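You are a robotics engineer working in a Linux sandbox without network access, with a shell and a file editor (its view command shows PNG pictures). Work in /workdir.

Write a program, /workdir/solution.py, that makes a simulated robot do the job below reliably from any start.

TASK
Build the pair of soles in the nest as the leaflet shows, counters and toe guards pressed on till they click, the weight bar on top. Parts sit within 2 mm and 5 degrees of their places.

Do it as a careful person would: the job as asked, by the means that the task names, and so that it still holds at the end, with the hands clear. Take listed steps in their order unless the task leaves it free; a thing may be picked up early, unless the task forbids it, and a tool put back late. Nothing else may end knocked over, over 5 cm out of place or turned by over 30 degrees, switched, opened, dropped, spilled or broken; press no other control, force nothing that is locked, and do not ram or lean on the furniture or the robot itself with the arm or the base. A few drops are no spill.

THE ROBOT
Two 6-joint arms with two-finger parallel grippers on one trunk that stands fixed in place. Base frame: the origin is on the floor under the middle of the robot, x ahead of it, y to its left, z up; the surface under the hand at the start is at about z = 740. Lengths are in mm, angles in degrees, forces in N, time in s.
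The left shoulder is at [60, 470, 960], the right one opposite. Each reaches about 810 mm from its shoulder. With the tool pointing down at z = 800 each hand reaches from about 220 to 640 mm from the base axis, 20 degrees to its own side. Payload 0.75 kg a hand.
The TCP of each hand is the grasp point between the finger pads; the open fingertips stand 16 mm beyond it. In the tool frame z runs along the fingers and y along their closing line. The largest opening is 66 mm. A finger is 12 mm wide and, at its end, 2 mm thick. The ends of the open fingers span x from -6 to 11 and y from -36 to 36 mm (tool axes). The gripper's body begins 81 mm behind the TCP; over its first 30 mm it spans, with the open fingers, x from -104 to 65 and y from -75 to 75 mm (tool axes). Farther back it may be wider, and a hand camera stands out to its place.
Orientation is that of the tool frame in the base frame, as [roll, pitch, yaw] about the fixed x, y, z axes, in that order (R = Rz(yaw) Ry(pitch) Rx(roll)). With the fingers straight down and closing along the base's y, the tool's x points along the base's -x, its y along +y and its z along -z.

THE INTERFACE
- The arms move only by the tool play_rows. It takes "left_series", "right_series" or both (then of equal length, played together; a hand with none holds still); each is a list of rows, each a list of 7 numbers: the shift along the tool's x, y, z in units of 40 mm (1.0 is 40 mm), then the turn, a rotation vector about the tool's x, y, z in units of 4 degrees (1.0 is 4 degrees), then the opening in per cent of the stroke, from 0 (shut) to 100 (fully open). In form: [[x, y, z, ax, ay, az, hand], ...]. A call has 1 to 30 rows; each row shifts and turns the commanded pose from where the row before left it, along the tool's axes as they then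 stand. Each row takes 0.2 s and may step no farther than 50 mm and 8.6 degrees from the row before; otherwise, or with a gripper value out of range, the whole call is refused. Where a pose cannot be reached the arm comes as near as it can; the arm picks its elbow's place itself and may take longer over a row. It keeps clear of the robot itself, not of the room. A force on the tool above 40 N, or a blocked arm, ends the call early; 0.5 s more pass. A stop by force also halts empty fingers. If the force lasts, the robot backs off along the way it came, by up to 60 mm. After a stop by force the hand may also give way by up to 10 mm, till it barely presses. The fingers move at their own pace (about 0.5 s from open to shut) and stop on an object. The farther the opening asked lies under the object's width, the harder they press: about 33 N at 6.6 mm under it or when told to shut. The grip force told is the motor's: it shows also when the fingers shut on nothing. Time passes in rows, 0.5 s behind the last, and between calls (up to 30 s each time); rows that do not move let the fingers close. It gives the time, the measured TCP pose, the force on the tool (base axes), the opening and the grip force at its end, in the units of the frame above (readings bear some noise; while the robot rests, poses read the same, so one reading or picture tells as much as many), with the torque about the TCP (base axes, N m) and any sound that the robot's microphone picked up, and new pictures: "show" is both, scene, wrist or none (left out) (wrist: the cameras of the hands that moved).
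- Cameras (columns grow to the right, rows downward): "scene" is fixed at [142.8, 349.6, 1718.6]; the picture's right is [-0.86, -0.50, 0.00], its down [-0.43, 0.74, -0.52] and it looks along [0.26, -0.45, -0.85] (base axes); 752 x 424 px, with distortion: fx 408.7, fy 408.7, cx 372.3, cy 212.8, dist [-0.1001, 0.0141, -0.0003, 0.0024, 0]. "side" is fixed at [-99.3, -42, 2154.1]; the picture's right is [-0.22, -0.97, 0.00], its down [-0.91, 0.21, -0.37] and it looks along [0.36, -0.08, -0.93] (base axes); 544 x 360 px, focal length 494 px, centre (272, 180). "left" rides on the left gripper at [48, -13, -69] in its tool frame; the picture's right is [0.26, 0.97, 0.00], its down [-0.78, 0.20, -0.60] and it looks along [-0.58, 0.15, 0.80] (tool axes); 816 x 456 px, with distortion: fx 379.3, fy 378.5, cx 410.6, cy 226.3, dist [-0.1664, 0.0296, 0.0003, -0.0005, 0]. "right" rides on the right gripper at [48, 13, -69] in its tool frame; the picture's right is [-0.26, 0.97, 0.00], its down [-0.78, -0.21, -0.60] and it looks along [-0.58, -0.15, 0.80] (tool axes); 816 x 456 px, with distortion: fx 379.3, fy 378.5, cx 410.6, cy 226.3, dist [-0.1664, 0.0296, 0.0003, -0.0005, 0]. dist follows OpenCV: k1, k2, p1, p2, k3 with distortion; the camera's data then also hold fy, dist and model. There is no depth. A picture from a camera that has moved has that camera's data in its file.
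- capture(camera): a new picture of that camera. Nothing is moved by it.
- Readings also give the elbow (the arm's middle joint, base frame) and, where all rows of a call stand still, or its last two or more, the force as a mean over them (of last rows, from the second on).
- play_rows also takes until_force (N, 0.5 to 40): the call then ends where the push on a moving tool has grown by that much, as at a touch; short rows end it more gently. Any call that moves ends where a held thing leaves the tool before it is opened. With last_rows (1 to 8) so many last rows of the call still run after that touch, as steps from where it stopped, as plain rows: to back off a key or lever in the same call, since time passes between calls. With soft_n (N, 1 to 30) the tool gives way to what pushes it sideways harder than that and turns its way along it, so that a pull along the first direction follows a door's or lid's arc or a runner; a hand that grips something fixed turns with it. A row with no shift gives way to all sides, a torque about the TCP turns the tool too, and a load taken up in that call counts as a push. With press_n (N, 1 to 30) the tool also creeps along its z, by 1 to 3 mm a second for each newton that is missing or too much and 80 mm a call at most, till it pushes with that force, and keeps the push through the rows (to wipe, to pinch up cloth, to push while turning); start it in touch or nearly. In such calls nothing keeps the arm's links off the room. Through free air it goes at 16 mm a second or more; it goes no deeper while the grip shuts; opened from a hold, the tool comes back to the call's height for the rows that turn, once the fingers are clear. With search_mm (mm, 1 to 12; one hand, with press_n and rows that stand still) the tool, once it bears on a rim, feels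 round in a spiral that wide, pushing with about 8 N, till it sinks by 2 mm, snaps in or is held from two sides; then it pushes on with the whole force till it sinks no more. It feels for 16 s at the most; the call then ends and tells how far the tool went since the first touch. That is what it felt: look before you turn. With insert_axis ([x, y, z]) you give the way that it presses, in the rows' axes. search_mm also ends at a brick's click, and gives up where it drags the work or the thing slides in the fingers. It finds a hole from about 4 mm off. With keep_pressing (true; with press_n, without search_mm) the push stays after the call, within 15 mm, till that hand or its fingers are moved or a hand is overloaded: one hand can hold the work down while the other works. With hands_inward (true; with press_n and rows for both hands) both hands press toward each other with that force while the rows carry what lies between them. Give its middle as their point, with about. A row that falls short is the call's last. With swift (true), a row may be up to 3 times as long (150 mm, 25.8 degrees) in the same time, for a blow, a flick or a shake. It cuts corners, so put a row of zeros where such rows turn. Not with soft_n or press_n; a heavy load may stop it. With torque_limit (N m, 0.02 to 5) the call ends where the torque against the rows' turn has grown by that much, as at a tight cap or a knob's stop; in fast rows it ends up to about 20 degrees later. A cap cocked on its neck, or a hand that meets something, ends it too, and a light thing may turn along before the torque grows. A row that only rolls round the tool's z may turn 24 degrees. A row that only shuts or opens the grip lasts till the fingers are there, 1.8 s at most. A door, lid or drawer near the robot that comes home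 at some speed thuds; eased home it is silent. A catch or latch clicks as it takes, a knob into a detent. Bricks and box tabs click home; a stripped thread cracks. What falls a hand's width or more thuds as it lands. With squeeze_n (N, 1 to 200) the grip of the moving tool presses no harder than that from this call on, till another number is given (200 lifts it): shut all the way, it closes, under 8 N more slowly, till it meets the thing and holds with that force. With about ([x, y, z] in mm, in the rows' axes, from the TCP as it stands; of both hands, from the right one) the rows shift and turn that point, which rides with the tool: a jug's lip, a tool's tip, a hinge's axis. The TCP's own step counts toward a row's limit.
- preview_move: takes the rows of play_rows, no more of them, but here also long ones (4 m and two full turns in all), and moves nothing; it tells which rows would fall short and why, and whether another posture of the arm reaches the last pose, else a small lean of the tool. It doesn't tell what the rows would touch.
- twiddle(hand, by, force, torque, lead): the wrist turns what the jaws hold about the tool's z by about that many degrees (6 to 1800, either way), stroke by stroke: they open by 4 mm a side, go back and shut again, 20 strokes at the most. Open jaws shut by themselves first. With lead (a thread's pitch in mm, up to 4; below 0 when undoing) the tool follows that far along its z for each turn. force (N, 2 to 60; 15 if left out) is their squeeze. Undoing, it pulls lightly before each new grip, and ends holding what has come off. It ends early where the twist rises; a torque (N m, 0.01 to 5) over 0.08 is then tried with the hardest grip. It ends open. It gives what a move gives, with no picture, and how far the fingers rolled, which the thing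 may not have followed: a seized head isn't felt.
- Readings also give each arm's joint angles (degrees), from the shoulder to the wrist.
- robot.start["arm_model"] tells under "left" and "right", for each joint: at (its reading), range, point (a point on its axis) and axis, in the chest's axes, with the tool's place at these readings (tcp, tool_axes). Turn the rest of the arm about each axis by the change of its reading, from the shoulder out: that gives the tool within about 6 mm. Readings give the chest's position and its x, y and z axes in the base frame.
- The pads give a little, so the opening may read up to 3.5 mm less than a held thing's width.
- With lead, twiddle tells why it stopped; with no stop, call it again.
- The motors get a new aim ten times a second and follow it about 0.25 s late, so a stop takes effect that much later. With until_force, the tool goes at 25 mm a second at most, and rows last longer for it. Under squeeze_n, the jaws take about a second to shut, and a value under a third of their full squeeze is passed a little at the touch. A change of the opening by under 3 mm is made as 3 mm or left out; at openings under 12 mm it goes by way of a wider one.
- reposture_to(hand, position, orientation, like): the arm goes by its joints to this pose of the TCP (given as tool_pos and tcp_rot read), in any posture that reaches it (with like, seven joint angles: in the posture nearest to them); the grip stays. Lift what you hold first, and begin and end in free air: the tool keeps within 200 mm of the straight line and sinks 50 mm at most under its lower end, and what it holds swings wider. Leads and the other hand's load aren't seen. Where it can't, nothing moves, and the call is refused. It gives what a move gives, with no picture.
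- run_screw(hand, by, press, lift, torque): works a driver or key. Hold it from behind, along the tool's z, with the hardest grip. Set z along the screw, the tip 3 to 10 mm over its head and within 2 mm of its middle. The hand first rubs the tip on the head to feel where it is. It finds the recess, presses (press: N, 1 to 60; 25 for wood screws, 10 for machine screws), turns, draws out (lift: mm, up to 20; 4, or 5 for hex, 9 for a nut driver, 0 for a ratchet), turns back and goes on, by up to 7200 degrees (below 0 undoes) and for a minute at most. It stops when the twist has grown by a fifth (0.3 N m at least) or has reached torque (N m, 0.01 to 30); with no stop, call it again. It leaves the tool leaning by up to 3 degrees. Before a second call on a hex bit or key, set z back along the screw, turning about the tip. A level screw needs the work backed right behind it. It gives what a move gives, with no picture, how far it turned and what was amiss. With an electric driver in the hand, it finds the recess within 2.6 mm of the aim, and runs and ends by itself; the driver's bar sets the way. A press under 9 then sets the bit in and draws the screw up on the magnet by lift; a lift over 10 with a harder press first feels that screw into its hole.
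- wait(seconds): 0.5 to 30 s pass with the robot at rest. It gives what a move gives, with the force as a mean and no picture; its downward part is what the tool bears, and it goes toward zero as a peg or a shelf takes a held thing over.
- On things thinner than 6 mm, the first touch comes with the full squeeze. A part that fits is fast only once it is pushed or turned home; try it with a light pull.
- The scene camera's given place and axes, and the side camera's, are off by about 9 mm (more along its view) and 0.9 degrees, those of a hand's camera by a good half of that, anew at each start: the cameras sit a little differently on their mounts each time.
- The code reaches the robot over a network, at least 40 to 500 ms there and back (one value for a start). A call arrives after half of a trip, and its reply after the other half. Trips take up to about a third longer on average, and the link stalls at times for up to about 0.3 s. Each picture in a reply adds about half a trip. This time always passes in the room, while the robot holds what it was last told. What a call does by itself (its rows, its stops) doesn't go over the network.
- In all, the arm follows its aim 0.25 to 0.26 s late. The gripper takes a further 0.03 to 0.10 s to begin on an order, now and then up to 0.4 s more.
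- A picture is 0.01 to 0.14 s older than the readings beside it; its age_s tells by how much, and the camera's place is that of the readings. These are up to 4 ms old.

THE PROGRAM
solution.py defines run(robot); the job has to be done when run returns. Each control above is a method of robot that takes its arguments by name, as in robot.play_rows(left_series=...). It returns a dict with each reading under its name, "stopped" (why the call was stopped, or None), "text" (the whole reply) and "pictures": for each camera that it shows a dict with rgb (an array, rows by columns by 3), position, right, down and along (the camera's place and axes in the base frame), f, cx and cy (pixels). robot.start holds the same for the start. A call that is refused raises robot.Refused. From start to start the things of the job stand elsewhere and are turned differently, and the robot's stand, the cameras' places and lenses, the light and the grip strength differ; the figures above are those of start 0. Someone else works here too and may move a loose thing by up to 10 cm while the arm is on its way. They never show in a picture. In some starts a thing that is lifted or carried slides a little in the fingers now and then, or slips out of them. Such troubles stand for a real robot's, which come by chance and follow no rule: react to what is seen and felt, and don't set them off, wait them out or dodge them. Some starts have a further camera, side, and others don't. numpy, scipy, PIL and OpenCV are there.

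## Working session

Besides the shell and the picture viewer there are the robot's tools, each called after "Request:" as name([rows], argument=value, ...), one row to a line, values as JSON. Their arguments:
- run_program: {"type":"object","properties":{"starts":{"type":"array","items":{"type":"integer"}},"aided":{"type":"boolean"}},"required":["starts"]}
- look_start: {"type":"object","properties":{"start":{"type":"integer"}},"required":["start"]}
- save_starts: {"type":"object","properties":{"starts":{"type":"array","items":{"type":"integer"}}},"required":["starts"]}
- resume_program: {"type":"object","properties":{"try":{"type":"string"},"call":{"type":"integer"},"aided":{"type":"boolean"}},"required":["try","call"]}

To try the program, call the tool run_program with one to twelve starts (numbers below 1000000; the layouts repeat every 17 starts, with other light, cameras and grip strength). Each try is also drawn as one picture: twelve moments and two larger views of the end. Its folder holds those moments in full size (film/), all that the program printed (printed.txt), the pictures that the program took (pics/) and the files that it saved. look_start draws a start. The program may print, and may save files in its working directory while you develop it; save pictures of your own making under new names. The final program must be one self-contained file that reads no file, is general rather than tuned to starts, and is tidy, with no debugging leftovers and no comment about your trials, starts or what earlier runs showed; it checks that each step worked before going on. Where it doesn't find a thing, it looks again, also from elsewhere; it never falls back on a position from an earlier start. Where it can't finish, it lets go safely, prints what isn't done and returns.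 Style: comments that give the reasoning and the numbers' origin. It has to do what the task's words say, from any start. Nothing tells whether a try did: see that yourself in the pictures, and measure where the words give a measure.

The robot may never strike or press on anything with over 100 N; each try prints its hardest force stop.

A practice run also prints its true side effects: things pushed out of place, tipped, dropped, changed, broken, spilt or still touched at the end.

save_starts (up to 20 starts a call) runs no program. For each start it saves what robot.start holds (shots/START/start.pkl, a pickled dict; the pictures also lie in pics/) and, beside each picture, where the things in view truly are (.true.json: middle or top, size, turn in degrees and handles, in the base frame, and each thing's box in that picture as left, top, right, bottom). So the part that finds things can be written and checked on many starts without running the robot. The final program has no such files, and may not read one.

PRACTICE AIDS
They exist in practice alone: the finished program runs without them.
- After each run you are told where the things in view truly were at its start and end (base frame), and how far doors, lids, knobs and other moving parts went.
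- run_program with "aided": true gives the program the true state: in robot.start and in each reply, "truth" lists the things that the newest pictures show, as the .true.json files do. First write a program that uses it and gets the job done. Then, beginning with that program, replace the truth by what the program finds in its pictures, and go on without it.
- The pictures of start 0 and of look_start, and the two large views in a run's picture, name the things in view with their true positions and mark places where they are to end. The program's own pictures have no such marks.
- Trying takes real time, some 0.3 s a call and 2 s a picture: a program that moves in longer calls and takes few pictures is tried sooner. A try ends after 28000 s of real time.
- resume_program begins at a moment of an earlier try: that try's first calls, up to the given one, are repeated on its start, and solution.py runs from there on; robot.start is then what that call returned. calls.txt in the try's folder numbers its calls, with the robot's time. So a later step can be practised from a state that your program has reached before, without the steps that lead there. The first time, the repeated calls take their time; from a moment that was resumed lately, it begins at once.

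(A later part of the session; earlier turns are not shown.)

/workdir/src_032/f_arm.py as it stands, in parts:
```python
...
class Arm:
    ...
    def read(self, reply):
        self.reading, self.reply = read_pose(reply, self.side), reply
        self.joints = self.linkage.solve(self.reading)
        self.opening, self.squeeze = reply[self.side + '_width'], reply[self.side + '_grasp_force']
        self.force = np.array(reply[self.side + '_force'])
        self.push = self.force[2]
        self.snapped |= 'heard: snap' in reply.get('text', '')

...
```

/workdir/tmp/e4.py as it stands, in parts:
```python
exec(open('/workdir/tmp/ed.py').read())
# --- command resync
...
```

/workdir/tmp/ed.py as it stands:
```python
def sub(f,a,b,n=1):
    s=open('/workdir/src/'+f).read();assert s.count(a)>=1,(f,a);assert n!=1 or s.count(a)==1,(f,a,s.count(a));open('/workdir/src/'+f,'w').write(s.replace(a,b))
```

```bash
cd /workdir; cat src/k_job.py
```

```text
# ---------------------------------------------------------------- handling one part

GUIDED = (*WALLS, 'midsole', 'insole', 'weight bar')  # led down by hand; the others drop in from the rim
HOVER = 2.5  # over a rim, so that a landing's scatter of 2 mm doesn't touch it


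def feelers(thing):
    """The points of a thing that have to lie true; a round one has only its middle."""
    return thing.shape.outline if period_of(thing.kind) > 1 else np.zeros((1, 3))


def nearest_turn(seat, thing):
    """The seat, turned to the thing as far as that leaves the thing looking the same."""
    turn = yaw_of(thing.pose) - yaw_of(seat)
    return seat @ flat(0, 0, 0, turn - wrap(turn, period_of(thing.kind)))


def misfit(thing, seat):
    """How far the worst point of a thing lies off its seat: sideways, and above it."""
    outline = SHAPES[thing.name].outline
    error = apply(thing.pose, outline) - apply(nearest_turn(seat, thing), outline)
    return np.array([norm(error[:, :2]).max(), error[:, 2].max()])


class Handler(Bench):
    """Takes parts up and sets them down."""

    def held(self):
        return next((thing for thing in self.map.things if thing.holder), None)

    def lying_on(self, base):
        """The loose parts that lie on a thing."""
        top = heights([base])
        return [part for part in self.others(base, self.nest, *self.built.values())
                if part.pose[2, 3] > base.pose[2, 3] + 1.5 - 3 * (base is self.nest)
                and (at_cells(top, footprint(part, part.pose)) > TABLE).any()]

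    def check_on(self, thing, arm):
        """Makes sure, by the arm's newest picture, that a thing is still there and lies free."""
        self.map.loosen(thing, spread((1.5, 1.5, 0), (0, 0, 1)))
        picture, before = Picture(arm, *arm.snapshot()), thing.pose
        self.absorb([picture], wanted=self.missing())
        note(' view', self.map.support([picture], thing), to_twist(inverse(before) @ thing.pose) / spread(1, 1), thing.pose[:3, 3], picture=picture)
        if 0 <= self.borne_out([picture], thing) < 0.4:
            self.hunt(thing, before[:3, 3])
            raise Setback('it is not where it was')
        if self.lying_on(thing):
            raise Setback('something lies on it')

    def take(self, thing, arm, grasp):
        clear = thing.shape.height - grasp.tips + 7
        thing.tried.append((arm, grasp))
        thing.tamped = arm.snapped = False
        self.go(arm, raised(thing.pose @ grasp.hand, clear + 45), grip=grasp.opening, show=True)
        self.check_on(thing, arm)
        arm.land(raised(thing.pose @ grasp.hand, clear), show=True)
        self.check_on(thing, arm)
        goal, leeway = thing.pose @ grasp.hand, (grasp.opening - grasp.width) / 2
        arm.true_up(goal, TIP + np.outer((-0.5, 0.5), (0, grasp.opening, 0)), clear, 0.3 * leeway)
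        arm.lower(raised(goal, 0.5))
        # Nipped at its upper edge the thin shank would squirt away, so the tips go down to its bed.
        arm.dip(goal[2, 3] + (-1.2 if thing.kind == 'shank' else 0.5))
        found = inverse(arm.hand) @ thing.pose
        # 15 N hold the light parts without marring them; those that bear a load get the full squeeze.
        arm.set_grip(0, squeeze_n=200 if thing.kind in (*WALLS, 'weight bar') else 15)
        note(' grip', arm.opening, grasp.width, arm.squeeze, (arm.hand - goal)[:3, 3], arm.push)
        if not 0.4 * grasp.width < arm.opening < grasp.width + 3:
            self.map.loosen(thing, spread((3, 3, 0), (0, 0, 5)))
            raise Setback('the fingers did not find it')
        self.enter_held(thing, arm, grasp, found)

    def raise_held(self, thing):
        """Lifts a thing that was just taken; the heavy bar slowly, and from nearer if need be."""
        arm = thing.holder
        if thing.kind != 'weight bar':
            return arm.move(raised(arm.hand, 25))
        hand = raised(Planner(self, thing).slid_nearer(), 2)
        note('  slide', (hand - arm.hand)[:3, 3], arm.leverage(arm.hand), arm.leverage(hand))
        arm.bear(BAR_WEIGHT)
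        arm.play(arm.line([hand], 10) + arm.between(hand, raised(hand, TRAVEL + 10 - TABLE), 7))
        note('  lifted', thing.pose[:3, 3], (arm.sent - arm.joints) / DEG, arm.bias / DEG, arm.reply[arm.side + '_force'])

    def enter_held(self, thing, arm, grasp, found):
        """Enters a thing as held: where the open hand found it, centred and squared by the fingers."""
        off = to_twist(found @ grasp.hand) * [1, 0, 1, 0, 1, 0]
        thing.grasp = grasp
        self.map.put(thing, from_twist(off) @ inverse(grasp.hand), spread((0.6, 0.6, 0.4), 1.5), arm)

    def enter_released(self, thing, level):
        pose = thing.pose
        self.map.put(thing, flat(*pose[:2, 3], level, yaw_of(pose)), spread((1, 1, 1.5), (2, 2, 1.5)))

    def measure_held(self, thing):
        """Measures the held thing and what is under it, and gives its pose in the hand."""
        arm = thing.holder
        # The pads give by 0.04 mm per newton; the rest of the lost width is the thing's own give.
        share = min(1.0, (arm.opening + 0.04 * arm.squeeze) / thing.grasp.width)
        thing.shape = SHAPES[thing.name].squashed(thing.grasp.hand, share)
        shot, before = arm.snapshot(), thing.value
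        self.map.loosen(thing, spread((0.4, 0.3, 0.2), 0.5))
        picture = Picture(arm, *shot)
        self.absorb([picture], 14)
        if self.borne_out([picture], thing) < 0.55:  # it may have slid or turned in the fingers
            note('  doubt', self.map.support([picture], thing), picture=picture)
            hand, camera = self.map.hand(picture), self.map.camera(picture)
            steps = np.eye(6)[[0, 2, 4, 5]] * spread(3, 8)
            best = max((Sighting([(picture, camera)], thing, hand @ shift(*TIP) @ from_twist(step)
                                 @ shift(*-TIP) @ before, spread(4, 10), self.others())
                        for step in np.vstack([0 * steps[0], steps, -steps, 2 * steps, -2 * steps])),
                       key=lambda sighting: sighting.hits)
            shape, picture = thing.shape, Picture(arm, *shot)
            self.map.put(thing, inverse(hand) @ best.pose, spread(1, 2), arm)
            thing.shape = shape
            self.absorb([picture], 8)
        note(' held', self.map.support([picture], thing), to_twist(inverse(before) @ thing.value) / spread(1, 1), arm.opening, picture.wobble / spread(1, 1), picture=picture)
        if self.borne_out([picture], thing) < 0.35:
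            raise Setback('it does not show in the fingers as it should')
        return from_twist(picture.wobble) @ thing.value

    def line_up(self, thing, seat, height, tolerance, dip=0.0):
        """Brings the held thing true over its seat, until a picture bears that out."""
        for attempt in range(5):
            held = self.measure_held(thing)
            goal = nearest_turn(seat(), thing) @ inverse(held)
            if not thing.holder.true_up(goal, apply(held, feelers(thing)), height,
                                        tolerance + 0.15 * attempt, dip):
                break
        return goal

    def lay_true(self, insole, seat):
        """Lays an insole down, anew till it lies well within the 2 mm that the walls leave it."""
        for attempt in range(4):
            insole.holder.dip(self.line_up(insole, seat, HOVER, 0.6, HOVER)[2, 3])
            note('  laid', misfit(insole, seat()))
            if misfit(insole, seat())[0] < 1.0 + 0.15 * attempt:
                break

    def lead_down(self, thing, seat):
        """Leads the held thing past its rim and down to its seat; gives whether it got there."""
        arm, rim = thing.holder, HOLD[thing.kind][1]
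        if thing.kind == 'midsole':
            # Its play is least 1.5 mm below the rim, and the fingers can't follow it much deeper.
            arm.dip(self.line_up(thing, seat, rim + HOVER, 0.45, HOVER + 1.5)[2, 3] + rim - 3.5)
            self.measure_held(thing)
            note('  down', misfit(thing, seat()), arm.push, to_twist(inverse(seat()) @ thing.pose) / spread(1, 1))
            return misfit(thing, seat())[1] < rim - 1
        goal = self.line_up(thing, seat, rim + HOVER, 0.6, HOVER)
        if not arm.dip(goal[2, 3] + rim - 3):
            return False
        arm.lower(raised(goal, HOVER if thing.kind == 'insole' else 0.0), show=True)
        self.measure_held(thing)
        note('  down', misfit(thing, seat()), arm.push, to_twist(inverse(nearest_turn(seat(), thing)) @ thing.pose) / spread(1, 1))
        if misfit(thing, seat())[1] > 0.7 * rim and not arm.snapped:
            return False
        if thing.kind == 'insole':
            self.lay_true(thing, seat)
        else:
            arm.dip(goal[2, 3])
        if thing.kind in WALLS and not arm.snapped:
            # Pressed at its bend a wall rears up at its ends, and clicks only once they are down too.
            foot = apply(thing.pose, [*apply(thing.grasp.hand, TIP)[:2], 0])
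            inward = apply(thing.pose, thing.shape.outline).mean(0) - foot
            with contextlib.suppress(Setback):  # a stop by force only ends this try
                arm.press(foot, np.cross((0, 0, 1), inward) / norm(inward))
        return arm.snapped or thing.kind not in WALLS

    def put(self, thing, seat, turn):
        """Puts the held thing into its seat; seat is a function, as the pictures keep refining it."""
        arm, rim = thing.holder, HOLD[thing.kind][1]
        if thing.kind == 'insole' and misfit(thing, seat()).max() < 5:
            # Lifted out again, it could catch on a wall, so it is only nudged into place.
            self.lay_true(thing, seat)
            return self.let_go(thing, seat()[2, 3])
        self.raise_held(thing)
        for _ in range(4):
            self.go(arm, raised(seat() @ turn @ inverse(thing.value), rim + 14), show=True)
            if thing.kind not in GUIDED:
                self.line_up(thing, seat, rim + HOVER, 0.45)
                break
            if self.lead_down(thing, seat):
                break
        else:
            raise Setback('it does not go in')
        note('  let go', misfit(thing, seat()), to_twist(inverse(nearest_turn(seat(), thing)) @ thing.pose) / spread(1, 1))
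        self.let_go(thing, seat()[2, 3])

    def tamp(self, thing, seat):
        """Pushes a thing that has stuck on its way in down to its seat, with the shut fingertips."""
        thing.tamped = True
        _, arm, touch, _ = Planner(self, thing, touches).best(thing.pose, [thing.pose])
        if arm is None:
            return
        goal = thing.pose @ touch.hand
        self.go(arm, raised(goal, 4), grip=0, squeeze_n=15)
        arm.true_up(goal, TIP[None], 4, 1.5, 6)
        note('  tamp', thing.name, arm.side, misfit(thing, seat), goal[:3, 3])
        arm.dip((nearest_turn(seat, thing) @ touch.hand)[2, 3])
        self.map.loosen(thing, spread((1, 1, 3), (6, 6, 1) if thing.foot is None else 1.5))
        arm.move(raised(arm.hand, 25))

    def let_go(self, thing, level):
        arm = thing.holder
        thing.clicked = arm.snapped and thing.kind in WALLS
        self.enter_released(thing, level)
        # A finger that grazed a fitted wall on its way up would drag the sole out of its pocket.
        arm.set_grip(thing.grasp.opening + (5 if thing.clicked else -3))
        arm.bear(0)
        arm.move(raised(arm.hand, 25))

    def set_down(self, thing, spot):
        """Sets the held thing on the table."""
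        arm, goal = thing.holder, spot @ thing.grasp.release
        self.go(arm, raised(goal, 10))
        arm.lower(raised(goal, 1))
        arm.dip(goal[2, 3] + 1)
        self.let_go(thing, TABLE)
        if thing.roll:  # it tips and rocks, and has to be found anew
            self.hunt(thing, spot[:3, 3])
        else:
            self.map.put(thing, thing.pose, spread((3, 3, 0.15), (0.05, 0.05, 5)))

    def free_hand(self):
        """After a setback: what the hand still holds is set down, what it lost is looked for."""
        arm, thing = self.working, self.held()
        if thing and thing.kind in WALLS and arm.snapped:  # lifting it now would lift the whole sole
            return self.let_go(thing, thing.pose[2, 3])
        if thing:
            arm.set_grip(0)
        if thing and arm.opening < 0.4 * thing.grasp.width:
            arm.bear(0)
            self.hunt(thing, thing.pose[:3, 3])
        elif thing and thing.pose[2, 3] < TABLE + 3:
            self.let_go(thing, TABLE)
        elif thing:
            self.set_down(thing, Planner(self, thing).spot_for_held())
        elif arm and arm.grip == 0:
            arm.set_grip(min(arm.opening + LEEWAY - 3, STROKE))


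# ---------------------------------------------------------------- the job

class Job(Handler):
    """Fills the seats in the leaflet's order."""

    def seat(self, kind, foot):
        """Where a part belongs, going by the part that takes it."""
        if kind == 'weight bar':
            return self.nest.pose @ shift(z=OUTSOLE_FLOOR + 14 + 4)
        if kind == 'outsole':
            return self.nest.pose @ shift(y=POCKET_Y * SIDES[foot])
        if kind == 'midsole':
            return self.built['outsole', foot].pose @ shift(z=OUTSOLE_FLOOR)
        midsole = self.built['midsole', foot].pose
        if kind in RECESS:
            x, y = RECESS[kind]
            return midsole @ shift(x, -SIDES[foot] * y, 14 - SHAPES[kind].height)
        if kind in WALLS:
            return midsole @ shift(WALLS[kind][0], 0, 10 - OUTSOLE_FLOOR)
        return midsole @ shift(z=14)

    def allow_for_play(self):
        """A touch can shift the soles within their play of about a mm."""
        for part in self.built.values():
            self.map.loosen(part, spread((0.4, 0.4, 0), (0, 0, 0.2)))

    # ---- checking

    def fills_recess(self, picture, thing, seat):
        """Whether a shank's dark fills its recess and keeps inside it, give or take 2 pixels."""
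        outline = thing.shape.outline
        along = np.roll(outline, -1, 0) - np.roll(outline, 1, 0)
        outward = np.cross(along, (0, 0, 1)) / norm(along)[:, None]
        rings = [outline + offset * outward + [0, 0, thing.shape.height] for offset in (-1.6, 1.6)]
        rgb = at_pixels(picture.image, project(apply(inverse(self.map.camera(picture)) @ seat, rings)))
        inside, outside = rgb[..., 1] < 0.55 * np.median(rgb[1, :, 1])
        note('  fill', inside.mean(), outside.mean(), picture=picture)
        return inside.mean() > 0.9 and outside.mean() < 0.05

    def sits(self, thing, kind, foot):
        """Whether the map has a thing on its seat; one that lies on a rim is 3.6 mm high or more."""
        seat = self.seat(kind, foot)
        aside, above = misfit(thing, seat)
        return norm((thing.pose - seat)[:2, 3]) < 1.6 and aside < 3.0 and above < 1.8

    def inspect(self, thing, kind, foot):
        """Looks at a placed part from two sides, as one view can't tell a high edge from a far one."""
        self.allow_for_play()
        pictures = self.pictures_from(self.views(
            self.seat(kind, foot)[:3, 3], 150 + thing.shape.radius, 2, apart=95 * DEG))
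        if kind == 'shank':  # its edges can't be told from the recess's
            self.map.forget(thing)
        self.absorb(pictures)
        note('  after', self.map.support(pictures, thing), misfit(thing, self.seat(kind, foot)), to_twist(inverse(nearest_turn(self.seat(kind, foot), thing)) @ thing.pose) / spread(1, 1), thing.pose[:3, 3], picture=pictures[-1])
        seat = self.seat(kind, foot)
        if kind == 'shank' and all([self.fills_recess(picture, thing, seat) for picture in pictures]):
            self.map.put(thing, seat, spread((0.5, 0.5, 0.1), (0.1, 0.1, 1)))
            return True
        if self.borne_out(pictures, thing) < 0.5:
            self.hunt(thing, seat[:3, 3])
        return thing in self.map.things and (thing.clicked if kind in WALLS else self.sits(thing, kind, foot))

    def spares(self, kind, foot):
        """The parts for a seat that are not built in."""
        return [part for part in self.parts if part.kind == kind and part.foot in (foot, None)
                and part not in self.built.values()]

    def filled(self, kind, foot):
        """Whether a seat is filled; a part that lies there is inspected, and counted if it sits."""
        for thing in self.spares(kind, foot):
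            if (thing in self.map.things and thing.tried
                    and norm((thing.pose - self.seat(kind, foot))[:2, 3]) < 12):
                if self.inspect(thing, kind, foot):
                    self.map.settle(thing, self.seat(kind, foot)[2, 3])
                    self.built[kind, foot] = thing
                note('RESULT', kind, foot, (kind, foot) in self.built)
        return (kind, foot) in self.built

    # ---- building

    def choose(self, kind, foot):
        """The part for a seat: of two like ones, that on the nest, else that on the foot's side."""
        spares = self.spares(kind, foot)
        if not any(part in self.map.things for part in spares):
            self.hunt(spares[0])
        spares = [part for part in spares if part in self.map.things]
        if not spares:
            raise Setback('it is nowhere to be seen')
        on_nest = self.lying_on(self.nest)
        return max(spares, key=lambda part: (part in on_nest, part.pose[1, 3] * SIDES.get(foot, 0)))

    def carry(self, thing, arm, grasp, spot):
        """Takes a thing to a spot on the table."""
        if arm is None:
            self.hunt(thing, thing.pose[:3, 3])
            raise Setback(f'no arm can take the {thing.name}')
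        note(' carry', thing.name, thing.pose[:3, 3], arm.side, spot[:3, 3], yaw_of(spot) / DEG)
        self.take(thing, arm, grasp)
        self.raise_held(thing)
        self.set_down(thing, spot)

    def advance(self, kind, foot):
        """Makes the next move toward filling a seat: clears the way, hands the part on, or fits it."""
        thing = self.choose(kind, foot)
        for other in self.lying_on(self.nest) + self.lying_on(thing) + [thing]:
            if other is not thing or thing.roll:
                return self.carry(other, *Planner(self, other).by_way_of_table(other.pose)[1:])
        planner, turns = Planner(self, thing), turns_of(kind)
        height = {'insole': HOVER, 'midsole': 3.0}.get(kind, (kind not in GUIDED) * (HOLD[kind][1] + HOVER))
        goals = [raised(self.seat(kind, foot) @ turn, height) for turn in turns]
        cost, arm, grasp, k = planner.best(thing.pose, goals)
        note(kind, foot, thing.pose[:3, 3], 'cost', cost, arm and arm.side, grasp and np.degrees(np.arcsin(grasp.hand[2, 0])))
        aside, above = misfit(thing, self.seat(kind, foot))
        stuck = kind in (*RECESS, 'midsole') and aside < 4 and above < HOLD[kind][1] + 0.5
        if stuck and (arm is None or not thing.tamped):
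            return self.tamp(thing, self.seat(kind, foot))
        if cost > 10:
            roundabout, *leg = planner.by_way_of_table(thing.pose, goals)
            if roundabout + 6 <= cost:
                return self.carry(thing, *leg)
        self.take(thing, arm, grasp)
        self.allow_for_play()
        self.put(thing, lambda: self.seat(kind, foot), turns[k])

    def fill(self, kind, foot):
        """Works on one seat till it is filled; gives the last setback if that fails."""
        trouble = 'it does not sit'
        for _ in range(14):
            checkpoint(self)
            try:
                self.free_hand()
                if self.filled(kind, foot):
                    return None
                self.advance(kind, foot)
            except Setback as setback:
                trouble = str(setback)
                note('SETBACK', setback)
        return trouble

    def build(self):
        """Fills the seats one by one; gives the trouble that stopped it, if any."""
        for shank in [part for part in self.parts if part.kind == 'shank']:
            if shank not in self.map.things:  # unseen, it might be buried under a sole
                self.hunt(shank)
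        for kind, foot in ORDER:
            if (kind, foot) not in self.built and (trouble := self.fill(kind, foot)):
                return trouble
        return None

    def withdraw(self, refused):
        """Sets down what is still held, and takes the open hand well clear of the work."""
        for _ in range(4):
            try:
                self.free_hand()
                if self.working:
                    self.park(self.working)
                return
            except (Setback, refused) as setback:
                print(f'Withdrawing: {setback}')

    def undone(self):
        return [f'{foot or ""} {kind}'.strip() for kind, foot in ORDER if (kind, foot) not in self.built]


def run(robot):
    job = Job(robot)
    try:
        job.survey()
        trouble = job.build()
    except (Setback, robot.Refused) as setback:
        trouble = str(setback)
    job.withdraw(robot.Refused)
    if job.undone():
        print(f'Not done: {", ".join(job.undone())} ({trouble}).')
    else:
        print('Both soles are built, with the weight bar on top.')
```

```bash
cd /workdir; cat src/b_shapes.py; ls runs/032_start24/o | head -80; cat tmp/dev.py | head -60; cat tmp/x5.py
```

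```text
# ---------------------------------------------------------------- shapes
# All sizes are measured on the parts from hand-camera pictures. A part's frame has its origin
# in the underside, x toward the toe. Soles are given for the right foot; the left is mirrored.

LAST = np.array([  # outline of the midsole, anticlockwise from the heel
    (-95.6, 1.1), (-93.0, -12.5), (-82.2, -21.2), (-68.5, -24.1), (-54.4, -24.4),
    (-40.3, -24.3), (-26.3, -24.2), (-12.2, -24.9), (1.8, -26.4), (15.7, -28.7), (29.4, -32.0),
    (43.3, -34.2), (57.3, -33.4), (70.8, -29.3), (82.7, -22.0), (91.4, -11.0), (95.5, 2.4),
    (92.5, 15.9), (82.3, 25.4), (69.4, 31.0), (55.6, 33.7), (41.6, 33.8), (27.9, 30.8),
    (14.7, 25.7), (1.8, 20.2), (-12.0, 17.6), (-26.1, 17.7), (-39.9, 20.3), (-53.6, 23.7),
    (-67.6, 25.0), (-81.4, 22.8), (-92.6, 14.6)])
LAST_SPLINE = CubicSpline(np.arange(33), np.vstack([LAST, LAST[:1]]), bc_type='periodic')
POCKET_Y, PIN_Y, PIN_HEIGHT = 50.4, 112.0, 47.5
POCKET_FLOOR, POCKET_DEPTH, OUTSOLE_FLOOR = TABLE + 8.2, 3.6, 4.0
PLATE = POCKET_FLOOR + POCKET_DEPTH  # the nest's top
RECESS = {'heel cushion': (-68.3, 0.7), 'shank': (-13.4, -3.5),
          'ball pad': (50.5, 16.3), 'side pad': (41.4, -15.6)}
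# Walls: x of their origin on the sole, their ends along the spline, their heights end to end.
WALLS = {'heel counter': (-70, (-5.01, 3.77), (15.1, 23.9, 30.25, 34.05, 32.0, 24.85, 15.2)),
         'toe guard': (80, (12.29, 19.25), (13.0, 17.2, 19.8, 21.1, 20.2, 17.05, 13.1))}


def period_of(kind):
    """The turn after which a thing looks the same; next to none for a round one."""
    return {'heel cushion': 1e-9, 'side pad': 1e-9, 'ball pad': np.pi, 'shank': np.pi,
            'weight bar': np.pi}.get(kind, 2 * np.pi)


def last(offset, foot='right', at=np.arange(128) / 4):
    """The midsole's outline grown by offset, at the given places along the spline."""
    along = LAST_SPLINE(at, 1)
    outward = along[:, ::-1] * [1, -1] / norm(along)[:, None]
    return (LAST_SPLINE(at) + outward * np.reshape(offset, (-1, 1))) * [1, -SIDES[foot]]


def oval(a, b, count=40):
    angle = np.linspace(0, 2 * np.pi, count, endpoint=False)
    return np.c_[a * np.cos(angle), b * np.sin(angle)]


def box(a, b, corner, step):
    """A rectangle of half sizes a, b with round corners and a point about every step mm."""
    centres = np.array([(1, 1), (-1, 1), (-1, -1), (1, -1), (1, 1)]) * [a - corner, b - corner]
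    points = []
    for k in range(4):
        angle = (k + np.arange(4) / 3) * np.pi / 2
        arc = corner * np.c_[np.cos(angle), np.sin(angle)]
        count = int(norm(centres[k + 1] - centres[k]) / step) + 2
        points += [centres[k] + arc, np.linspace(*centres[k:k + 2], count)[1:-1] + arc[-1]]
    return np.vstack(points)


class Shape:
    """What is needed to draw a thing, to find its edges and to keep the hand off it.

    slices: level cuts (height, contours, whether it is the top face).
    ribs: rows of cross-sections; the outermost point of each lies on the silhouette.
    rims: the edges of the top face.
    """

    def __init__(self, look, slices, ribs, rims=()):
        self.look, self.slices, self.ribs, self.rims = look, slices, ribs, rims
        self.cloud = np.vstack([lift(c, z) for z, contours, _ in slices for c in contours])
        self.height = self.cloud[:, 2].max()
        self.radius = norm(self.cloud[:, :2]).max()
        self.outline = lift(slices[0][1][0], 0)
        self.by_rims = len(rims) > 0
        rows = [rim[:, None] for rim in rims] or ribs
        most = max(row.shape[1] for row in rows)
        rows = [row[:, np.arange(most) % row.shape[1]] for row in rows]
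        self.edge = np.concatenate(rows)
        along = np.concatenate([np.gradient(row, axis=0, edge_order=2) for row in rows])
        self.along = along / norm(along)[..., None]

    def squashed(self, hand, share):
        """The shape of a soft part that a hand presses to this share of its width.

        The fingers hide much of a small part's rim, so that one is known by its silhouette.
        """
        def press(points):
            across = hand[:points.shape[-1], 1]
            return points - ((points - hand[:len(across), 3]) @ across)[..., None] * across * (1 - share)

        return Shape(self.look, [(z, [press(c) for c in contours], top)
                                 for z, contours, top in self.slices],
                     [press(rib) for rib in self.ribs],
                     [press(rim) for rim in self.rims if self.radius > 30])


def slab(look, outline, height, holes=(), floor=-1.0, by_rims=False):
    """An upright prism with holes that reach down to floor, or right through."""
    levels = np.linspace(0, height, int(height / 1.6) + 2)
    slices = [(z, [outline, *(holes if z > floor else ())], z == height) for z in levels]
    ribs = [np.stack([lift(c, 0), lift(c, height)], 1) for c in slices[0][1]]
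    return Shape(look, slices, ribs, [lift(c, height) for c in (outline, *holes) if by_rims])


def midsole(foot):
    cuts = {'heel cushion': oval(15.6, 15.6), 'shank': box(26.7, 7.75, 3.5, 3),
            'ball pad': oval(18.6, 11.15), 'side pad': oval(11.15, 11.15)}
    holes = [(cuts[kind] + RECESS[kind]) * [1, -SIDES[foot]] for kind in cuts]
    return slab('white', last(0, foot), 14, holes, 6, by_rims=True)


def wall_point(kind, foot, along, across, z):
    """Points of a wall, from 0 to 1 along it and across it; z is a function of its height there.

    It is 3.4 mm thick and stands 1.2 mm clear of the midsole.
    """
    origin, ends, heights = WALLS[kind]
    height = CubicSpline(np.linspace(0, 1, len(heights)), heights)(along)
    return lift(last(1.2 + 3.4 * across, foot, np.interp(along, (0, 1), ends)) - [origin, 0],
                z(height))


def wall_ribs(kind, foot):
    """Cross-sections of a heel counter or toe guard, round on top, and the edges of its two ends."""
    section = [(0, 1), (0.22, 0.25), (0.5, 0), (0.78, 0.25), (1, 1), (1, np.inf), (0, np.inf)]
    body = [wall_point(kind, foot, np.linspace(0, 1, 41), across, lambda h: np.maximum(h - down, 0))
            for across, down in section]
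    ends = [[wall_point(kind, foot, np.full(6, end), across, lambda h: np.linspace(1.5, h[0] - 2, 6))
             for across in (0, 1)] for end in (0, 1)]
    return [np.stack(rows, 1) for rows in (body, *ends)]


def wall(kind, foot):
    """A standing wall. Its inner face mirrors the table, so that lower edge is left out."""
    body, *ends = wall_ribs(kind, foot)
    inner, top, outer = body[:, 0, :2], body[:, 2, 2], body[:, 4, :2]
    slices = [(z, [np.vstack([inner[top >= z], outer[top >= z][::-1]])], False)
              for z in np.linspace(0, top.max() - 0.4, int(top.max() / 1.2))]
    return Shape('blue', slices, [body[:, :-1], *ends])


def fallen_wall(kind, foot, roll):
    """A wall that has rolled over its bend, about y, by about roll degrees.

    It rests with its centre of mass as low as may be; the new origin lies under that centre.
    """
    ribs = wall_ribs(kind, foot)
    solid = np.vstack([wall_point(kind, foot, np.linspace(0, 1, 300), across,
                                  lambda h: np.where(z < h, z, -1))
                       for across in np.linspace(0, 1, 8) for z in np.arange(0, 35, 0.4)])
    solid = solid[solid[:, 2] >= 0]
    centred = flat(0, 0, 0, np.pi * (WALLS[kind][0] < 0)) @ shift(*-solid.mean(0))
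    rest = max((frame(rotation([rock * DEG, 0, 0]) @ rotation([0, (roll + more) * DEG, 0])) @ centred
                for rock, more in itertools.product(range(-20, 21, 2), repeat=2)),
               key=lambda pose: apply(pose, ribs[0])[..., 2].min())
    rest = shift(z=-apply(rest, ribs[0])[..., 2].min()) @ rest
    solid, slices = apply(rest, solid), []
    for z in np.arange(0.5, solid[:, 2].max(), 1.0):
        cut = np.zeros((200, 200), 'u1')  # 100 mm square
        cut[tuple(np.rint(2 * solid[abs(solid[:, 2] - z) < 0.5, 1::-1] + 100).astype(int).T)] = 1
        contours, _ = cv2.findContours(cut, cv2.RETR_EXTERNAL, cv2.CHAIN_APPROX_SIMPLE)
        slices.append((z, [cv2.approxPolyDP(c, 1, True)[:, 0] / 2 - 50 for c in contours], False))
    shape = Shape('blue', slices, [apply(rest, rib) for rib in ribs])
    shape.rest, shape.outline = rest, lift(oval(shape.radius, shape.radius), 0)  # room to roll
    return shape


def nest():
    pockets = [last(5.7, foot) + [0, POCKET_Y * y] for foot, y in SIDES.items()]
    plate = slab('plate', box(115, 129, 0.5, 8), POCKET_DEPTH, pockets)
    pins = [(z, [oval(3.5, 3.5, 10) + [0, y]], False)
            for y in (PIN_Y, -PIN_Y) for z in np.linspace(POCKET_DEPTH + 2, PIN_HEIGHT, 15)]
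    return Shape('plate', plate.slices + pins, plate.ribs)


SHAPES = {
    'nest': nest(),
    'weight bar': slab('steel', box(11, 125, 0.5, 5), 12,
                       [oval(4.7, 4.7, 20) + [0, y] for y in (PIN_Y, -PIN_Y)], by_rims=True),
    'shank': slab('black', box(26, 7, 3, 2), 4),
    'heel cushion': slab('orange', oval(15, 15), 8, by_rims=True),
    'ball pad': slab('red', oval(18, 10.5), 8, by_rims=True),
    'side pad': slab('yellow', oval(10.5, 10.5), 8, by_rims=True),
}
for _foot in SIDES:
    SHAPES[_foot + ' outsole'] = slab('tan', last(4.6, _foot), 10, [last(0.7, _foot)],
                                      OUTSOLE_FLOOR, by_rims=True)
    SHAPES[_foot + ' midsole'] = midsole(_foot)
    SHAPES[_foot + ' insole'] = slab('teal', last(-0.35, _foot), 4, by_rims=True)
    SHAPES.update({f'{_foot} {kind}': wall(kind, _foot) for kind in WALLS})
# A wall that is dropped may end on its back or upside down.
ROLLS = (90, 200)
FALLEN = {(f'{foot} {kind}', roll): fallen_wall(kind, foot, roll)
          for foot in SIDES for kind in WALLS for roll in ROLLS}
0358.jpg
0359.jpg
0360.jpg
0366.jpg
0367.jpg
0372.jpg
0373.jpg
0379.jpg
0380.jpg
0386.jpg
0387.jpg
0391.jpg
0392.jpg
0398.jpg
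0399.jpg
0403.jpg
0404.jpg
0409.jpg
0410.jpg
0415.jpg
0416.jpg
0421.jpg
0422.jpg
0428.jpg
0429.jpg
0440.jpg
0441.jpg
0442.jpg
0447.jpg
0448.jpg
0454.jpg
0455.jpg
0460.jpg
0461.jpg
0465.jpg
0466.jpg
0471.jpg
0472.jpg
0477.jpg
0478.jpg
0484.jpg
0485.jpg
0496.jpg
0497.jpg
0498.jpg
0502.jpg
0505.jpg
0507.jpg
0509.jpg
0520.jpg
0522.jpg
0523.jpg
0535.jpg
0536.jpg
0537.jpg
0548.jpg
0549.jpg
0550.jpg
0560.jpg
0561.jpg
0562.jpg
0572.jpg
0573.jpg
0574.jpg
0580.jpg
0587.jpg
0589.jpg
0603.jpg
0606.jpg
0607.jpg
0619.jpg
0620.jpg
0621.jpg
0632.jpg
0634.jpg
0635.jpg
0642.jpg
0645.jpg
0647.jpg
0650.jpg
import sys,pickle,time,json,glob,types
for _f in sorted(glob.glob('/workdir/src/[a-'+globals().get('UPTO','z')+']_*.py')): exec(compile(open(_f).read(),_f,'exec'))
sys.path.insert(0,'/workdir/tmp');from tr import truth
from scipy.spatial.transform import Rotation as Rot
np.set_printoptions(precision=2,suppress=True,linewidth=200)
_,FX,_=pickle.load(open('/workdir/tmp/fing2.pkl','rb'))
def mont(ims,cols,fn='/workdir/tmp/a.png',sc=1):
    ims=[cv2.resize(np.clip(i,0,255).astype('u1'),None,fx=sc,fy=sc,interpolation=cv2.INTER_AREA if sc<1 else cv2.INTER_CUBIC) for i in ims]
    while len(ims)%cols: ims.append(ims[0]*0)
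    cv2.imwrite(fn,np.vstack([np.hstack(ims[i:i+cols]) for i in range(0,len(ims),cols)])[...,::-1])
def overlay(W,pic,sc=1,text='',crop=None):
    im=cv2.resize((np.sqrt(np.clip(pic.image,0,255)/255)*255).astype('u1'),None,fx=sc,fy=sc,interpolation=cv2.INTER_CUBIC);cam=W.camera(pic);scene=[(t,cam@W.seen(pic,t)) for t in W.things];lab=pic.draw(cam,scene)
    big=cv2.resize(lab//2,None,fx=sc,fy=sc,interpolation=cv2.INTER_NEAREST)
    for k,t in enumerate(W.things):
        e=pic.edges(cam,scene,lab,k,3);seen=W.seen(pic,t)
        for u,m in zip(project(apply(seen,e.points)),e.misses(seen)): cv2.circle(im,tuple(np.rint((u+.5)*sc-.5).astype(int)),1,(0,255,0) if abs(m)<1 else (255,0,0),-1)
        if len(e.points)<.5*e.expected or not e.expected:
            cs,_=cv2.findContours((big==k+1).astype('u1'),cv2.RETR_LIST,cv2.CHAIN_APPROX_NONE);cv2.drawContours(im,cs,-1,(255,0,255),1)
    if crop: im=im[crop[0]*sc:crop[1]*sc,crop[2]*sc:crop[3]*sc].copy()
    cv2.putText(im,text,(5,20),0,.6,(255,255,0),2)
    return im
NS=types.SimpleNamespace
def topple(job,thing,wanted):
    rest=thing.shape.rest if thing.roll else np.eye(4)
    if not thing.roll and thing.kind=='heel counter': wanted=-wanted
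    def ways(thing):
        out=[]
        for along,flip,pitch,lean in itertools.product((.08,.92),(0,np.pi),PITCHES,PITCHES):
            inner,outer=(apply(rest,wall_point(thing.kind,thing.foot,np.array([along]),a,lambda h:h/2))[0] for a in (0,1))
            middle,normal=(inner+outer)/2,(outer-inner)/norm(outer-inner);heading=np.arctan(-normal[0]/normal[1])+flip
            cloud=(thing.shape.cloud-middle)@rotation(np.cross(normal,normal*[1,1,0])).T+middle
            short=wanted-(lean-pitch)*np.cos(flip)
            if abs(short)<=14:
                g=Grasp(middle-[0,0,3],heading,pitch*DEG,middle[2]+7,3.4,(short/15)**2,LEEWAY+4)
                hand=hand_pose((0,0,0),heading,lean*DEG);w=apply(hand@inverse(g.hand),cloud)
                g.release=shift(*-w[:,:2].mean(0),-min(w[:,2].min(),apply(hand,FACE)[:,2].min()-1))@hand;out.append(g)
        return out
    pl=Planner(job,thing,ways);spots=sorted(pl.free_spots(),key=lambda p:norm((p-thing.pose)[:2,3]))
    spots=[s for s in spots if not at_cells(grown((pl.heights>TABLE).astype('u1'),50),s[:2,3])][:40:3]
    c,arm,g,k=pl.best(thing.pose,spots)
    note('TOPPLE',thing.name,wanted,c)
    if arm is None: return False
    job.take(thing,arm,g);job.raise_held(thing);r=thing.roll;job.set_down(thing,spots[k])
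    if not r: job.hunt(thing,spots[k][:3,3])
    note('TOPPLED',thing.name,thing.roll,thing.pose[:3,3]);return True
def main(robot):
    job=G['job']=restore(robot)
    print('toe L',job.fill('toe guard','left'),file=sys.__stdout__)
    for kind,foot,steps in (('toe guard','right',2),('heel counter','left',2),('heel counter','right',1)):
        t=job.spares(kind,foot)[0]
        try:
            for k in range(steps):
                if not topple(job,t,-90 if k==0 else -100):
                    pl=Planner(job,t);job.carry(t,*pl.by_way_of_table(t.pose)[1:]);topple(job,t,-90 if k==0 else -100)
        except Setback as e: note('topple setback',e)
        print(kind,foot,t.roll,job.fill(kind,foot),file=sys.__stdout__)
```

```bash
cd /workdir; cat > tmp/e5.py <<'EOF'
exec(open('/workdir/tmp/ed.py').read())
sub('k_job.py', """        if not 0.4 * grasp.width < arm.opening < grasp.width + 3:
""", """        # The table keeps a fallen wall aslant between the fingers, which makes it seem thicker.
        if not 0.4 * grasp.width < arm.opening < grasp.width + (7 if thing.roll else 3):
""")
EOF
python tmp/e5.py; python build.py tmp/x5.py; cat src/f_arm.py
```

```text
# ---------------------------------------------------------------- an arm

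STROKE = 66.0
DOWN = np.diag([-1.0, 1, -1])
TIP = np.array([2.5, 0, 16])  # middle of the fingers' ends, in the tool's frame
# The gripper's body from the data sheet, and the camera that stands out of it.
BODY = np.vstack([np.mgrid[-104:65:7j, -75:75:7j, -111:-81:2j].reshape(3, -1).T,
                  np.mgrid[-45:45:3j, -45:45:3j, -200:-140:3j].reshape(3, -1).T,
                  [(x, y, z) for x, z in ((65, -56), (32, -81)) for y in (-35, 0, 35)]])
# The corners of the gripper that the robot keeps off its own body, as preview_move shows.
HULL = np.array([(-104, 0, -81), (34, 0, -56), (34, 0, -81), (0, 75, -81), (0, -75, -81)]
                + [(x, sign * y, z) for x in (-10, 12) for sign in (-1, 1)
                   for y, z in ((36, 16), (40, -22), (48, -56))])


class Setback(Exception):
    """A step did not work out; the part is looked for and tried anew."""


def hand_pose(at, heading=0.0, pitch=0.0):
    """The hand with its fingers down, closing along a level line, and leaning about that line.

    At heading 0 the camera looks ahead, and a positive pitch points the fingers ahead too.
    """
    return frame(about_z(heading) @ DOWN @ about_y(-pitch), at)


def heading_of(hand):
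    return np.arctan2(-hand[0, 1], hand[1, 1])


def raised(pose, height):
    return shift(z=height) @ pose


class Arm:
    """Moves one arm through poses of the map, and takes its pictures.

    Friction holds each joint still within a band round what it is sent. So a moving joint is sent
    ahead by half that band, and back into its middle at the end, lest it creep on. What is
    still left after a descent, mostly the sag, is kept as the joints' bias.
    """

    # Measured per joint: the swing that frees it from sticking, how its stops then scatter,
    # and its spring in N mm per radian.
    SWING = np.array([0.65, 0, 1.0, 1.3, 1.3, 2.0]) * DEG
    SCATTER = np.array([0.09, 0, 0.17, 0.15, 0.18, 0.22]) * DEG
    SPRING = np.array([150, 245, 390, 63, 155, 10]) * 1000.0
    RISE = np.array([0, 0.8, 0, 0, 0, 0]) * DEG  # on the way up the shoulder needs that much more

    def __init__(self, robot, side):
        self.robot, self.side, self.linkage = robot, side, Linkage(robot.start, side)
        self.calibration = Calibration(self.linkage)
        self.mount, self.balance = nominal_mount(side), np.ones(3, 'f4')
        self.grip = STROKE  # the opening last asked for
        self.bias, self.usual_bias, self.wind = np.zeros((3, 6))
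        self.snapped = False
        self.barred = []  # joints at which the arm fell short
        self.read(robot.start)
        self.aim = self.sent = self.joints
        self.command = self.reading

    def read(self, reply):
        self.reading, self.reply = read_pose(reply, self.side), reply
        self.joints = self.linkage.solve(self.reading)
        self.opening, self.squeeze = reply[self.side + '_width'], reply[self.side + '_grasp_force']
        self.force = np.array(reply[self.side + '_force'])
        self.push = self.force[2]
        self.snapped |= 'heard: snap' in reply.get('text', '')

    def trust_reading(self, moved=True):
        """Takes the place where the free hand has come to rest as the one it was aimed at."""
        if self.push > 14:  # in free air, friction shows as up to 7 N
            raise Setback('the hand bears on something')
        if abs(self.sent - self.joints - self.wind).max() > 3 * DEG:
            # More than sag and friction can do: the robot commands another pose than reckoned.
            self.sent = self.joints + self.usual_bias
            self.command = self.linkage.pose(self.sent)
        self.aim, self.bias = self.joints, self.sent - self.joints
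        self.usual_bias += 0.4 * moved * (self.bias - self.usual_bias)  # evens out the scatter

    @property
    def hand(self):
        return self.calibration.hand(self.joints)

    def bearing(self, hand):
        return np.arctan2(*(hand[:3, 3] - self.linkage.shoulder)[1::-1])

    def solve(self, hand, spare=8 * DEG):
        """The joints for a pose, or None unless each has some range to spare.

        A nearly straight elbow is avoided too, since the arm can't correct outward from there.
        """
        joints = self.calibration.joints(hand)
        if (joints is None or joints[2] - self.linkage.crank < min(5 * spare, 20 * DEG)
                or (joints < self.linkage.low + spare).any()
                or (joints > self.linkage.high - spare).any()):
            return None
        barred = spare > 2 * DEG and any(abs(joints - bad).max() < 8 * DEG for bad in self.barred)
        return None if barred or self.room(joints) < spare / DEG else joints

    def room(self, joints):
        """How many mm the gripper stays off the robot's own body.

        The base stands behind x = 200 and below z = 832, a tapering pedestal under the shoulder.
        """
        hull = apply(self.linkage.pose(joints), HULL)
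        return min((hull[:, ::2] - (200, 832)).max(1).min(),
                   (norm(hull[:, :2] - self.linkage.shoulder[:2])
                    - np.interp(hull[:, 2], (850, 1000), (130, 75))).min())

    def slopes(self, joints, points):
        """How these points of the hand move with each joint: (joint, point, xyz) in mm per radian."""
        here = apply(self.calibration.hand(joints), points)
        return np.array([apply(self.calibration.hand(joints + step), points) - here
                         for step in np.eye(6) / 1e4]) * 1e4

    def winding(self, force):
        """How far the joints must be sent past their place for the fingertips to bear a force."""
        return -self.slopes(self.joints, TIP[None])[:, 0] @ force / self.SPRING

    def bear(self, load):
        """Winds the joints' springs up for a load of this many newtons in the hand."""
        change = self.winding((0, 0, -load)) - self.wind
        self.bias, self.usual_bias, self.wind = change + [self.bias, self.usual_bias, self.wind]

    def leverage(self, hand):
        """How far from the shoulder the hand and its load weigh: midway from wrist to TCP."""
        return norm((apply(hand, (0, 0, -self.linkage.hand / 2)) - self.linkage.shoulder)[:2])

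    def between(self, start, end, pace):
        """Poses along a straight line, at most pace mm and 7.5 degrees apart.

        The hand turns the way round that the wrist's range allows, and a held part stays level.
        """
        first, last_ = (self.bearing(p) + wrap(heading_of(p) - self.bearing(p)) for p in (start, end))
        lean = about_z(-first) @ start[:3, :3]
        change = to_twist(frame(lean.T @ about_z(-last_) @ end[:3, :3]))[3:]
        way = end[:3, 3] - start[:3, 3]
        count = int(max(norm(way) / pace, np.hypot(last_ - first, norm(change)) / (7.5 * DEG))) + 1
        return [frame(about_z(first + t * (last_ - first)) @ lean @ rotation(t * change),
                      start[:3, 3] + t * way) for t in np.arange(1, count + 1) / count]

    def line(self, hands, pace=36):
        """Poses from the present aim through these ones."""
        corners = [self.calibration.hand(self.aim), *hands]
        return [pose for a, b in zip(corners, corners[1:]) for pose in self.between(a, b, pace)]

    def band(self, joints):
        """Half the band of each joint, as measured; the shoulder's grows with the arm's leverage."""
        wrist = self.linkage.elbow_and_wrist(joints)[1] - self.linkage.shoulder
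        shoulder = np.interp(norm(wrist[:2]), (250, 600), (0.45, 1.0))
        return np.array([0.14, shoulder, 0.27, 0.19, 0.3, 0.28]) * DEG

    def send(self, targets, grip=None, show=False, **options):
        """Sends the joints through these targets, a row or more each."""
        self.grip = self.grip if grip is None else grip
        rows = []
        for self.sent in targets:
            goal = self.linkage.pose(self.sent)
            whole = to_twist(inverse(self.command) @ goal)
            for left in range(int(max(norm(whole[:3]) / 49, norm(whole[3:]) / (8.5 * DEG))) + 1, 0, -1):
                step = to_twist(inverse(self.command) @ goal) / left
                self.command = self.command @ from_twist(step)
                step = step / spread(40, 4) * (abs(step) > 1e-9)
                rows.append([*map(float, step), min(100.0, float(100 * self.grip / STROKE))])
        for first in range(0, len(rows), 30):
            pictured = {'show': 'wrist'} if show and first + 30 >= len(rows) else {}
            self.read(self.robot.play_rows(**{self.side + '_series': rows[first:first + 30]},
                                           **pictured, **options))
            short = 'out of reach' in self.reply['text']
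            if short or self.reply['stopped']:
                self.barred += [self.joints] * short
                self.aim = self.sent = self.joints  # the robot now commands the measured pose
                self.command = self.reading
                raise Setback(self.reply['stopped'] or 'the arm fell short')

    def drive(self, aims, **options):
        """Takes the joints through these angles, and leaves them at rest."""
        ways = np.clip(np.diff([self.aim, *aims], axis=0) / (0.1 * DEG), -1, 1)
        targets = [aim + self.bias + (self.band(aim) + self.RISE * (way < 0)) * way
                   for aim, way in zip(aims, ways)]
        self.send([*targets, targets[-1], aims[-1] + self.bias], **options)
        self.aim = aims[-1]

    def play(self, hands, **options):
        aims = [self.solve(hand, 0.0) for hand in hands]
        if any(aim is None for aim in aims):
            raise Setback('a pose is out of reach')
        self.drive(aims, **options)

    def set_grip(self, opening, **options):
        self.send([self.sent], opening, **options)

    def move(self, *hands, **options):
        """Moves through free air."""
        self.play(self.line(hands), **options)

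    def land(self, *hands, drop=20, **options):
        """Moves through free air, and comes down on the last pose from drop mm above it."""
        self.bias = self.usual_bias.copy()
        self.play(self.line([*hands[:-1], raised(hands[-1], drop)])
                  + [raised(hands[-1], drop * share) for share in (0.8, 0.45, 0.15, 0)], **options)
        self.trust_reading()

    def lower(self, goal, **options):
        """Comes straight down from a landing, 4 mm a row."""
        self.play(self.line([goal], 4), **options)

    def dip(self, level):
        """Lowers the TCP to a level by the shoulder alone, which adds no sideways scatter.

        Gives whether it got there. 4 mm sent and not gone are a push of some 5 N.
        """
        slope = self.slopes(self.joints, np.zeros((1, 3)))[1, 0, 2]
        left = self.hand[2, 3] - level + 4
        while left > 0.1 and self.hand[2, 3] > level + 0.6:
            step = min(max(0.85 * (self.hand[2, 3] - level), 1.2), left)
            self.drive([self.aim - np.eye(6)[1] * step / slope])
            left -= step
            note('   dip', self.hand[2, 3] - level, self.push)
        return self.hand[2, 3] <= level + 0.6

    def true_up(self, goal, points, height, tolerance, dip=0.0):
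        """Brings these points of the hand over where the goal has them, height mm up, give or take 2.

        A landing scatters by a mm or two, and a joint that is sent a small step either sticks or
        jumps. So a joint is swung back and forth instead, anew until it stops well, and the
        others are left alone, since each one that moves adds its scatter. The aim allows for
        the slant of a dip by that many mm that is to follow. Gives whether the hand had to move.
        """
        wanted = apply(raised(goal, height), points)
        for attempt in range(20):
            error, slopes = wanted - apply(self.hand, points), self.slopes(self.joints, points)
            slant = (dip > 0) * slopes[1] * [1, 1, 0] / -slopes[1, :, 2].mean()  # per mm of dip
            low, uneven = error[:, 2].max(), np.ptp(error[:, 2])
            error = (error - slant * (dip - low)) * [1, 1, 0]
            miss = norm(error).max()
            note('   servo', error.mean(0)[:2], miss, -low, uneven)
            if abs(low) > 2 or uneven > 4 or miss > 4 + norm(points - points.mean(0)).max() / 50:
                self.land(raised(goal, height), drop=12)
            elif miss < tolerance + 0.03 * attempt:
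                return attempt > 0
            else:
                change = self.fewest_joints(slopes, error + [0, 0, low])
                swung = change != 0
                target = np.where(swung, self.joints + change + self.usual_bias, self.sent)
                edge = target + swung * self.band(self.joints)
                self.send([edge - self.SWING * swung, edge, edge, target])
                self.trust_reading(swung)
        raise Setback('the hand does not settle')

    def fewest_joints(self, slopes, error):
        """The change of those few joints that leave the least error, their own scatter included."""
        slopes, error = (slopes * [1, 1, 0.25]).reshape(6, -1).T, error * [1, 1, 0.25]  # height matters less
        options = []
        for count in (1, 2, 3):
            for chosen in map(list, itertools.combinations((0, 2, 3, 4, 5), count)):
                # A hand that tilts by a degree counts like an error of 0.3 mm.
                rows = np.vstack([slopes[:, chosen], np.eye(count) * 17 * len(error) ** 0.5])
                wanted = np.r_[error.ravel(), np.zeros(count)]
                change = np.zeros(6)
                change[chosen] = np.linalg.lstsq(rows, wanted, rcond=None)[0]
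                options.append((((rows @ change[chosen] - wanted) ** 2).sum()
                                + ((slopes * self.SCATTER)[:, chosen] ** 2).sum() / 2, change))
        return min(options, key=lambda option: option[0])[1]

    def press(self, pivot, axis):
        """Bears down ever harder, then also tips about an axis, till something snaps; and eases off."""
        tipped = shift(*pivot) @ frame(rotation(axis * DEG)) @ shift(*-pivot) @ self.hand
        start, turn, down = self.aim + self.bias, self.calibration.joints(tipped) - self.joints, 10
        for degrees in (0, 0, 1.5, 3, 4.5, 6, 7):
            down += 4 * (norm(self.force) < 27 and down < 30)  # the robot stops at 40 N
            self.send([start + degrees * turn + self.winding((0, 0, down))] * 2)
            note('   press', degrees, down, self.force, self.hand[:3, 3], to_twist(inverse(tipped) @ self.hand)[3:] / DEG, self.snapped)
            if self.snapped:
                break
        self.aim = self.joints
        self.send([(self.sent + self.aim + self.bias) / 2, self.aim + self.bias])

    def snapshot(self):
        """The newest picture with the readings that go with it."""
        pictures = self.reply.get('pictures') or {}
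        if self.side not in pictures:
            pictures = self.robot.capture(camera=self.side)['pictures']
        return pictures[self.side]['rgb'], self.joints, self.opening
```

Request:
resume_program(try="031_start24", call=354)

```text
start 24: the program ran to its end; ended at 1700 s after 303 calls; force stops 0; side effects: none; picture: runs/033_start24/film.png
truly, at the start (base frame, mm): left outsole middle [370.0, 170.0, 745.0], turned -92.0 degrees; left midsole middle [343.0, 265.0, 747.0], turned -90.0 degrees; heel cushion middle [526.0, 444.0, 744.0], turned -168.0 degrees; ball pad middle [582.0, 76.0, 744.0], turned 92.0 degrees; side pad middle [244.0, 459.0, 744.0], turned -6.0 degrees; shank middle [488.0, 337.0, 742.0], turned -51.0 degrees; left insole middle [333.0, 352.0, 752.0], turned -88.0 degrees; right outsole middle [322.0, -267.0, 745.0], turned -88.0 degrees; right midsole middle [416.0, -385.0, 747.0], turned -91.0 degrees; heel cushion middle [606.0, -473.0, 744.0], turned 21.0 degrees; ball pad middle [542.0, -499.0, 744.0], turned 108.0 degrees; side pad middle [576.0, -326.0, 744.0], turned -128.0 degrees; shank middle [291.0, -276.0, 746.0], turned -111.0 degrees; right insole middle [343.0, -473.0, 752.0], turned -90.0 degrees; weight bar middle [520.0, -55.0, 746.0], turned -90.0 degrees; left heel counter middle [562.0, 203.0, 757.0], turned 168.0 degrees
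truly, at the end (base frame, mm): left outsole middle [371.0, -5.0, 753.0], turned -90.0 degrees; left midsole middle [371.0, -5.0, 759.0], turned -91.0 degrees; heel cushion middle [303.0, -4.0, 762.0], turned -168.0 degrees; ball pad middle [421.0, -22.0, 762.0], turned 88.0 degrees; side pad middle [412.0, 11.0, 762.0], turned -156.0 degrees; shank middle [358.0, -1.0, 764.0], turned -91.0 degrees; left insole middle [333.0, 352.0, 752.0], turned -88.0 degrees; right outsole middle [370.0, -105.0, 753.0], turned -89.0 degrees; right midsole middle [370.0, -105.0, 759.0], turned -89.0 degrees; heel cushion middle [302.0, -106.0, 762.0], turned 24.0 degrees; ball pad middle [420.0, -88.0, 762.0], turned 90.0 degrees; side pad middle [412.0, -120.0, 762.0], turned -124.0 degrees; shank middle [357.0, -109.0, 764.0], turned -89.0 degrees; right insole middle [343.0, -473.0, 752.0], turned -90.0 degrees; weight bar middle [520.0, -55.0, 746.0], turned -90.0 degrees; left heel counter middle [302.0, -4.0, 775.0], turned -91.0 degrees
toe L None
toe guard right 200 None
heel counter left 90 None
heel counter right 90 None
```

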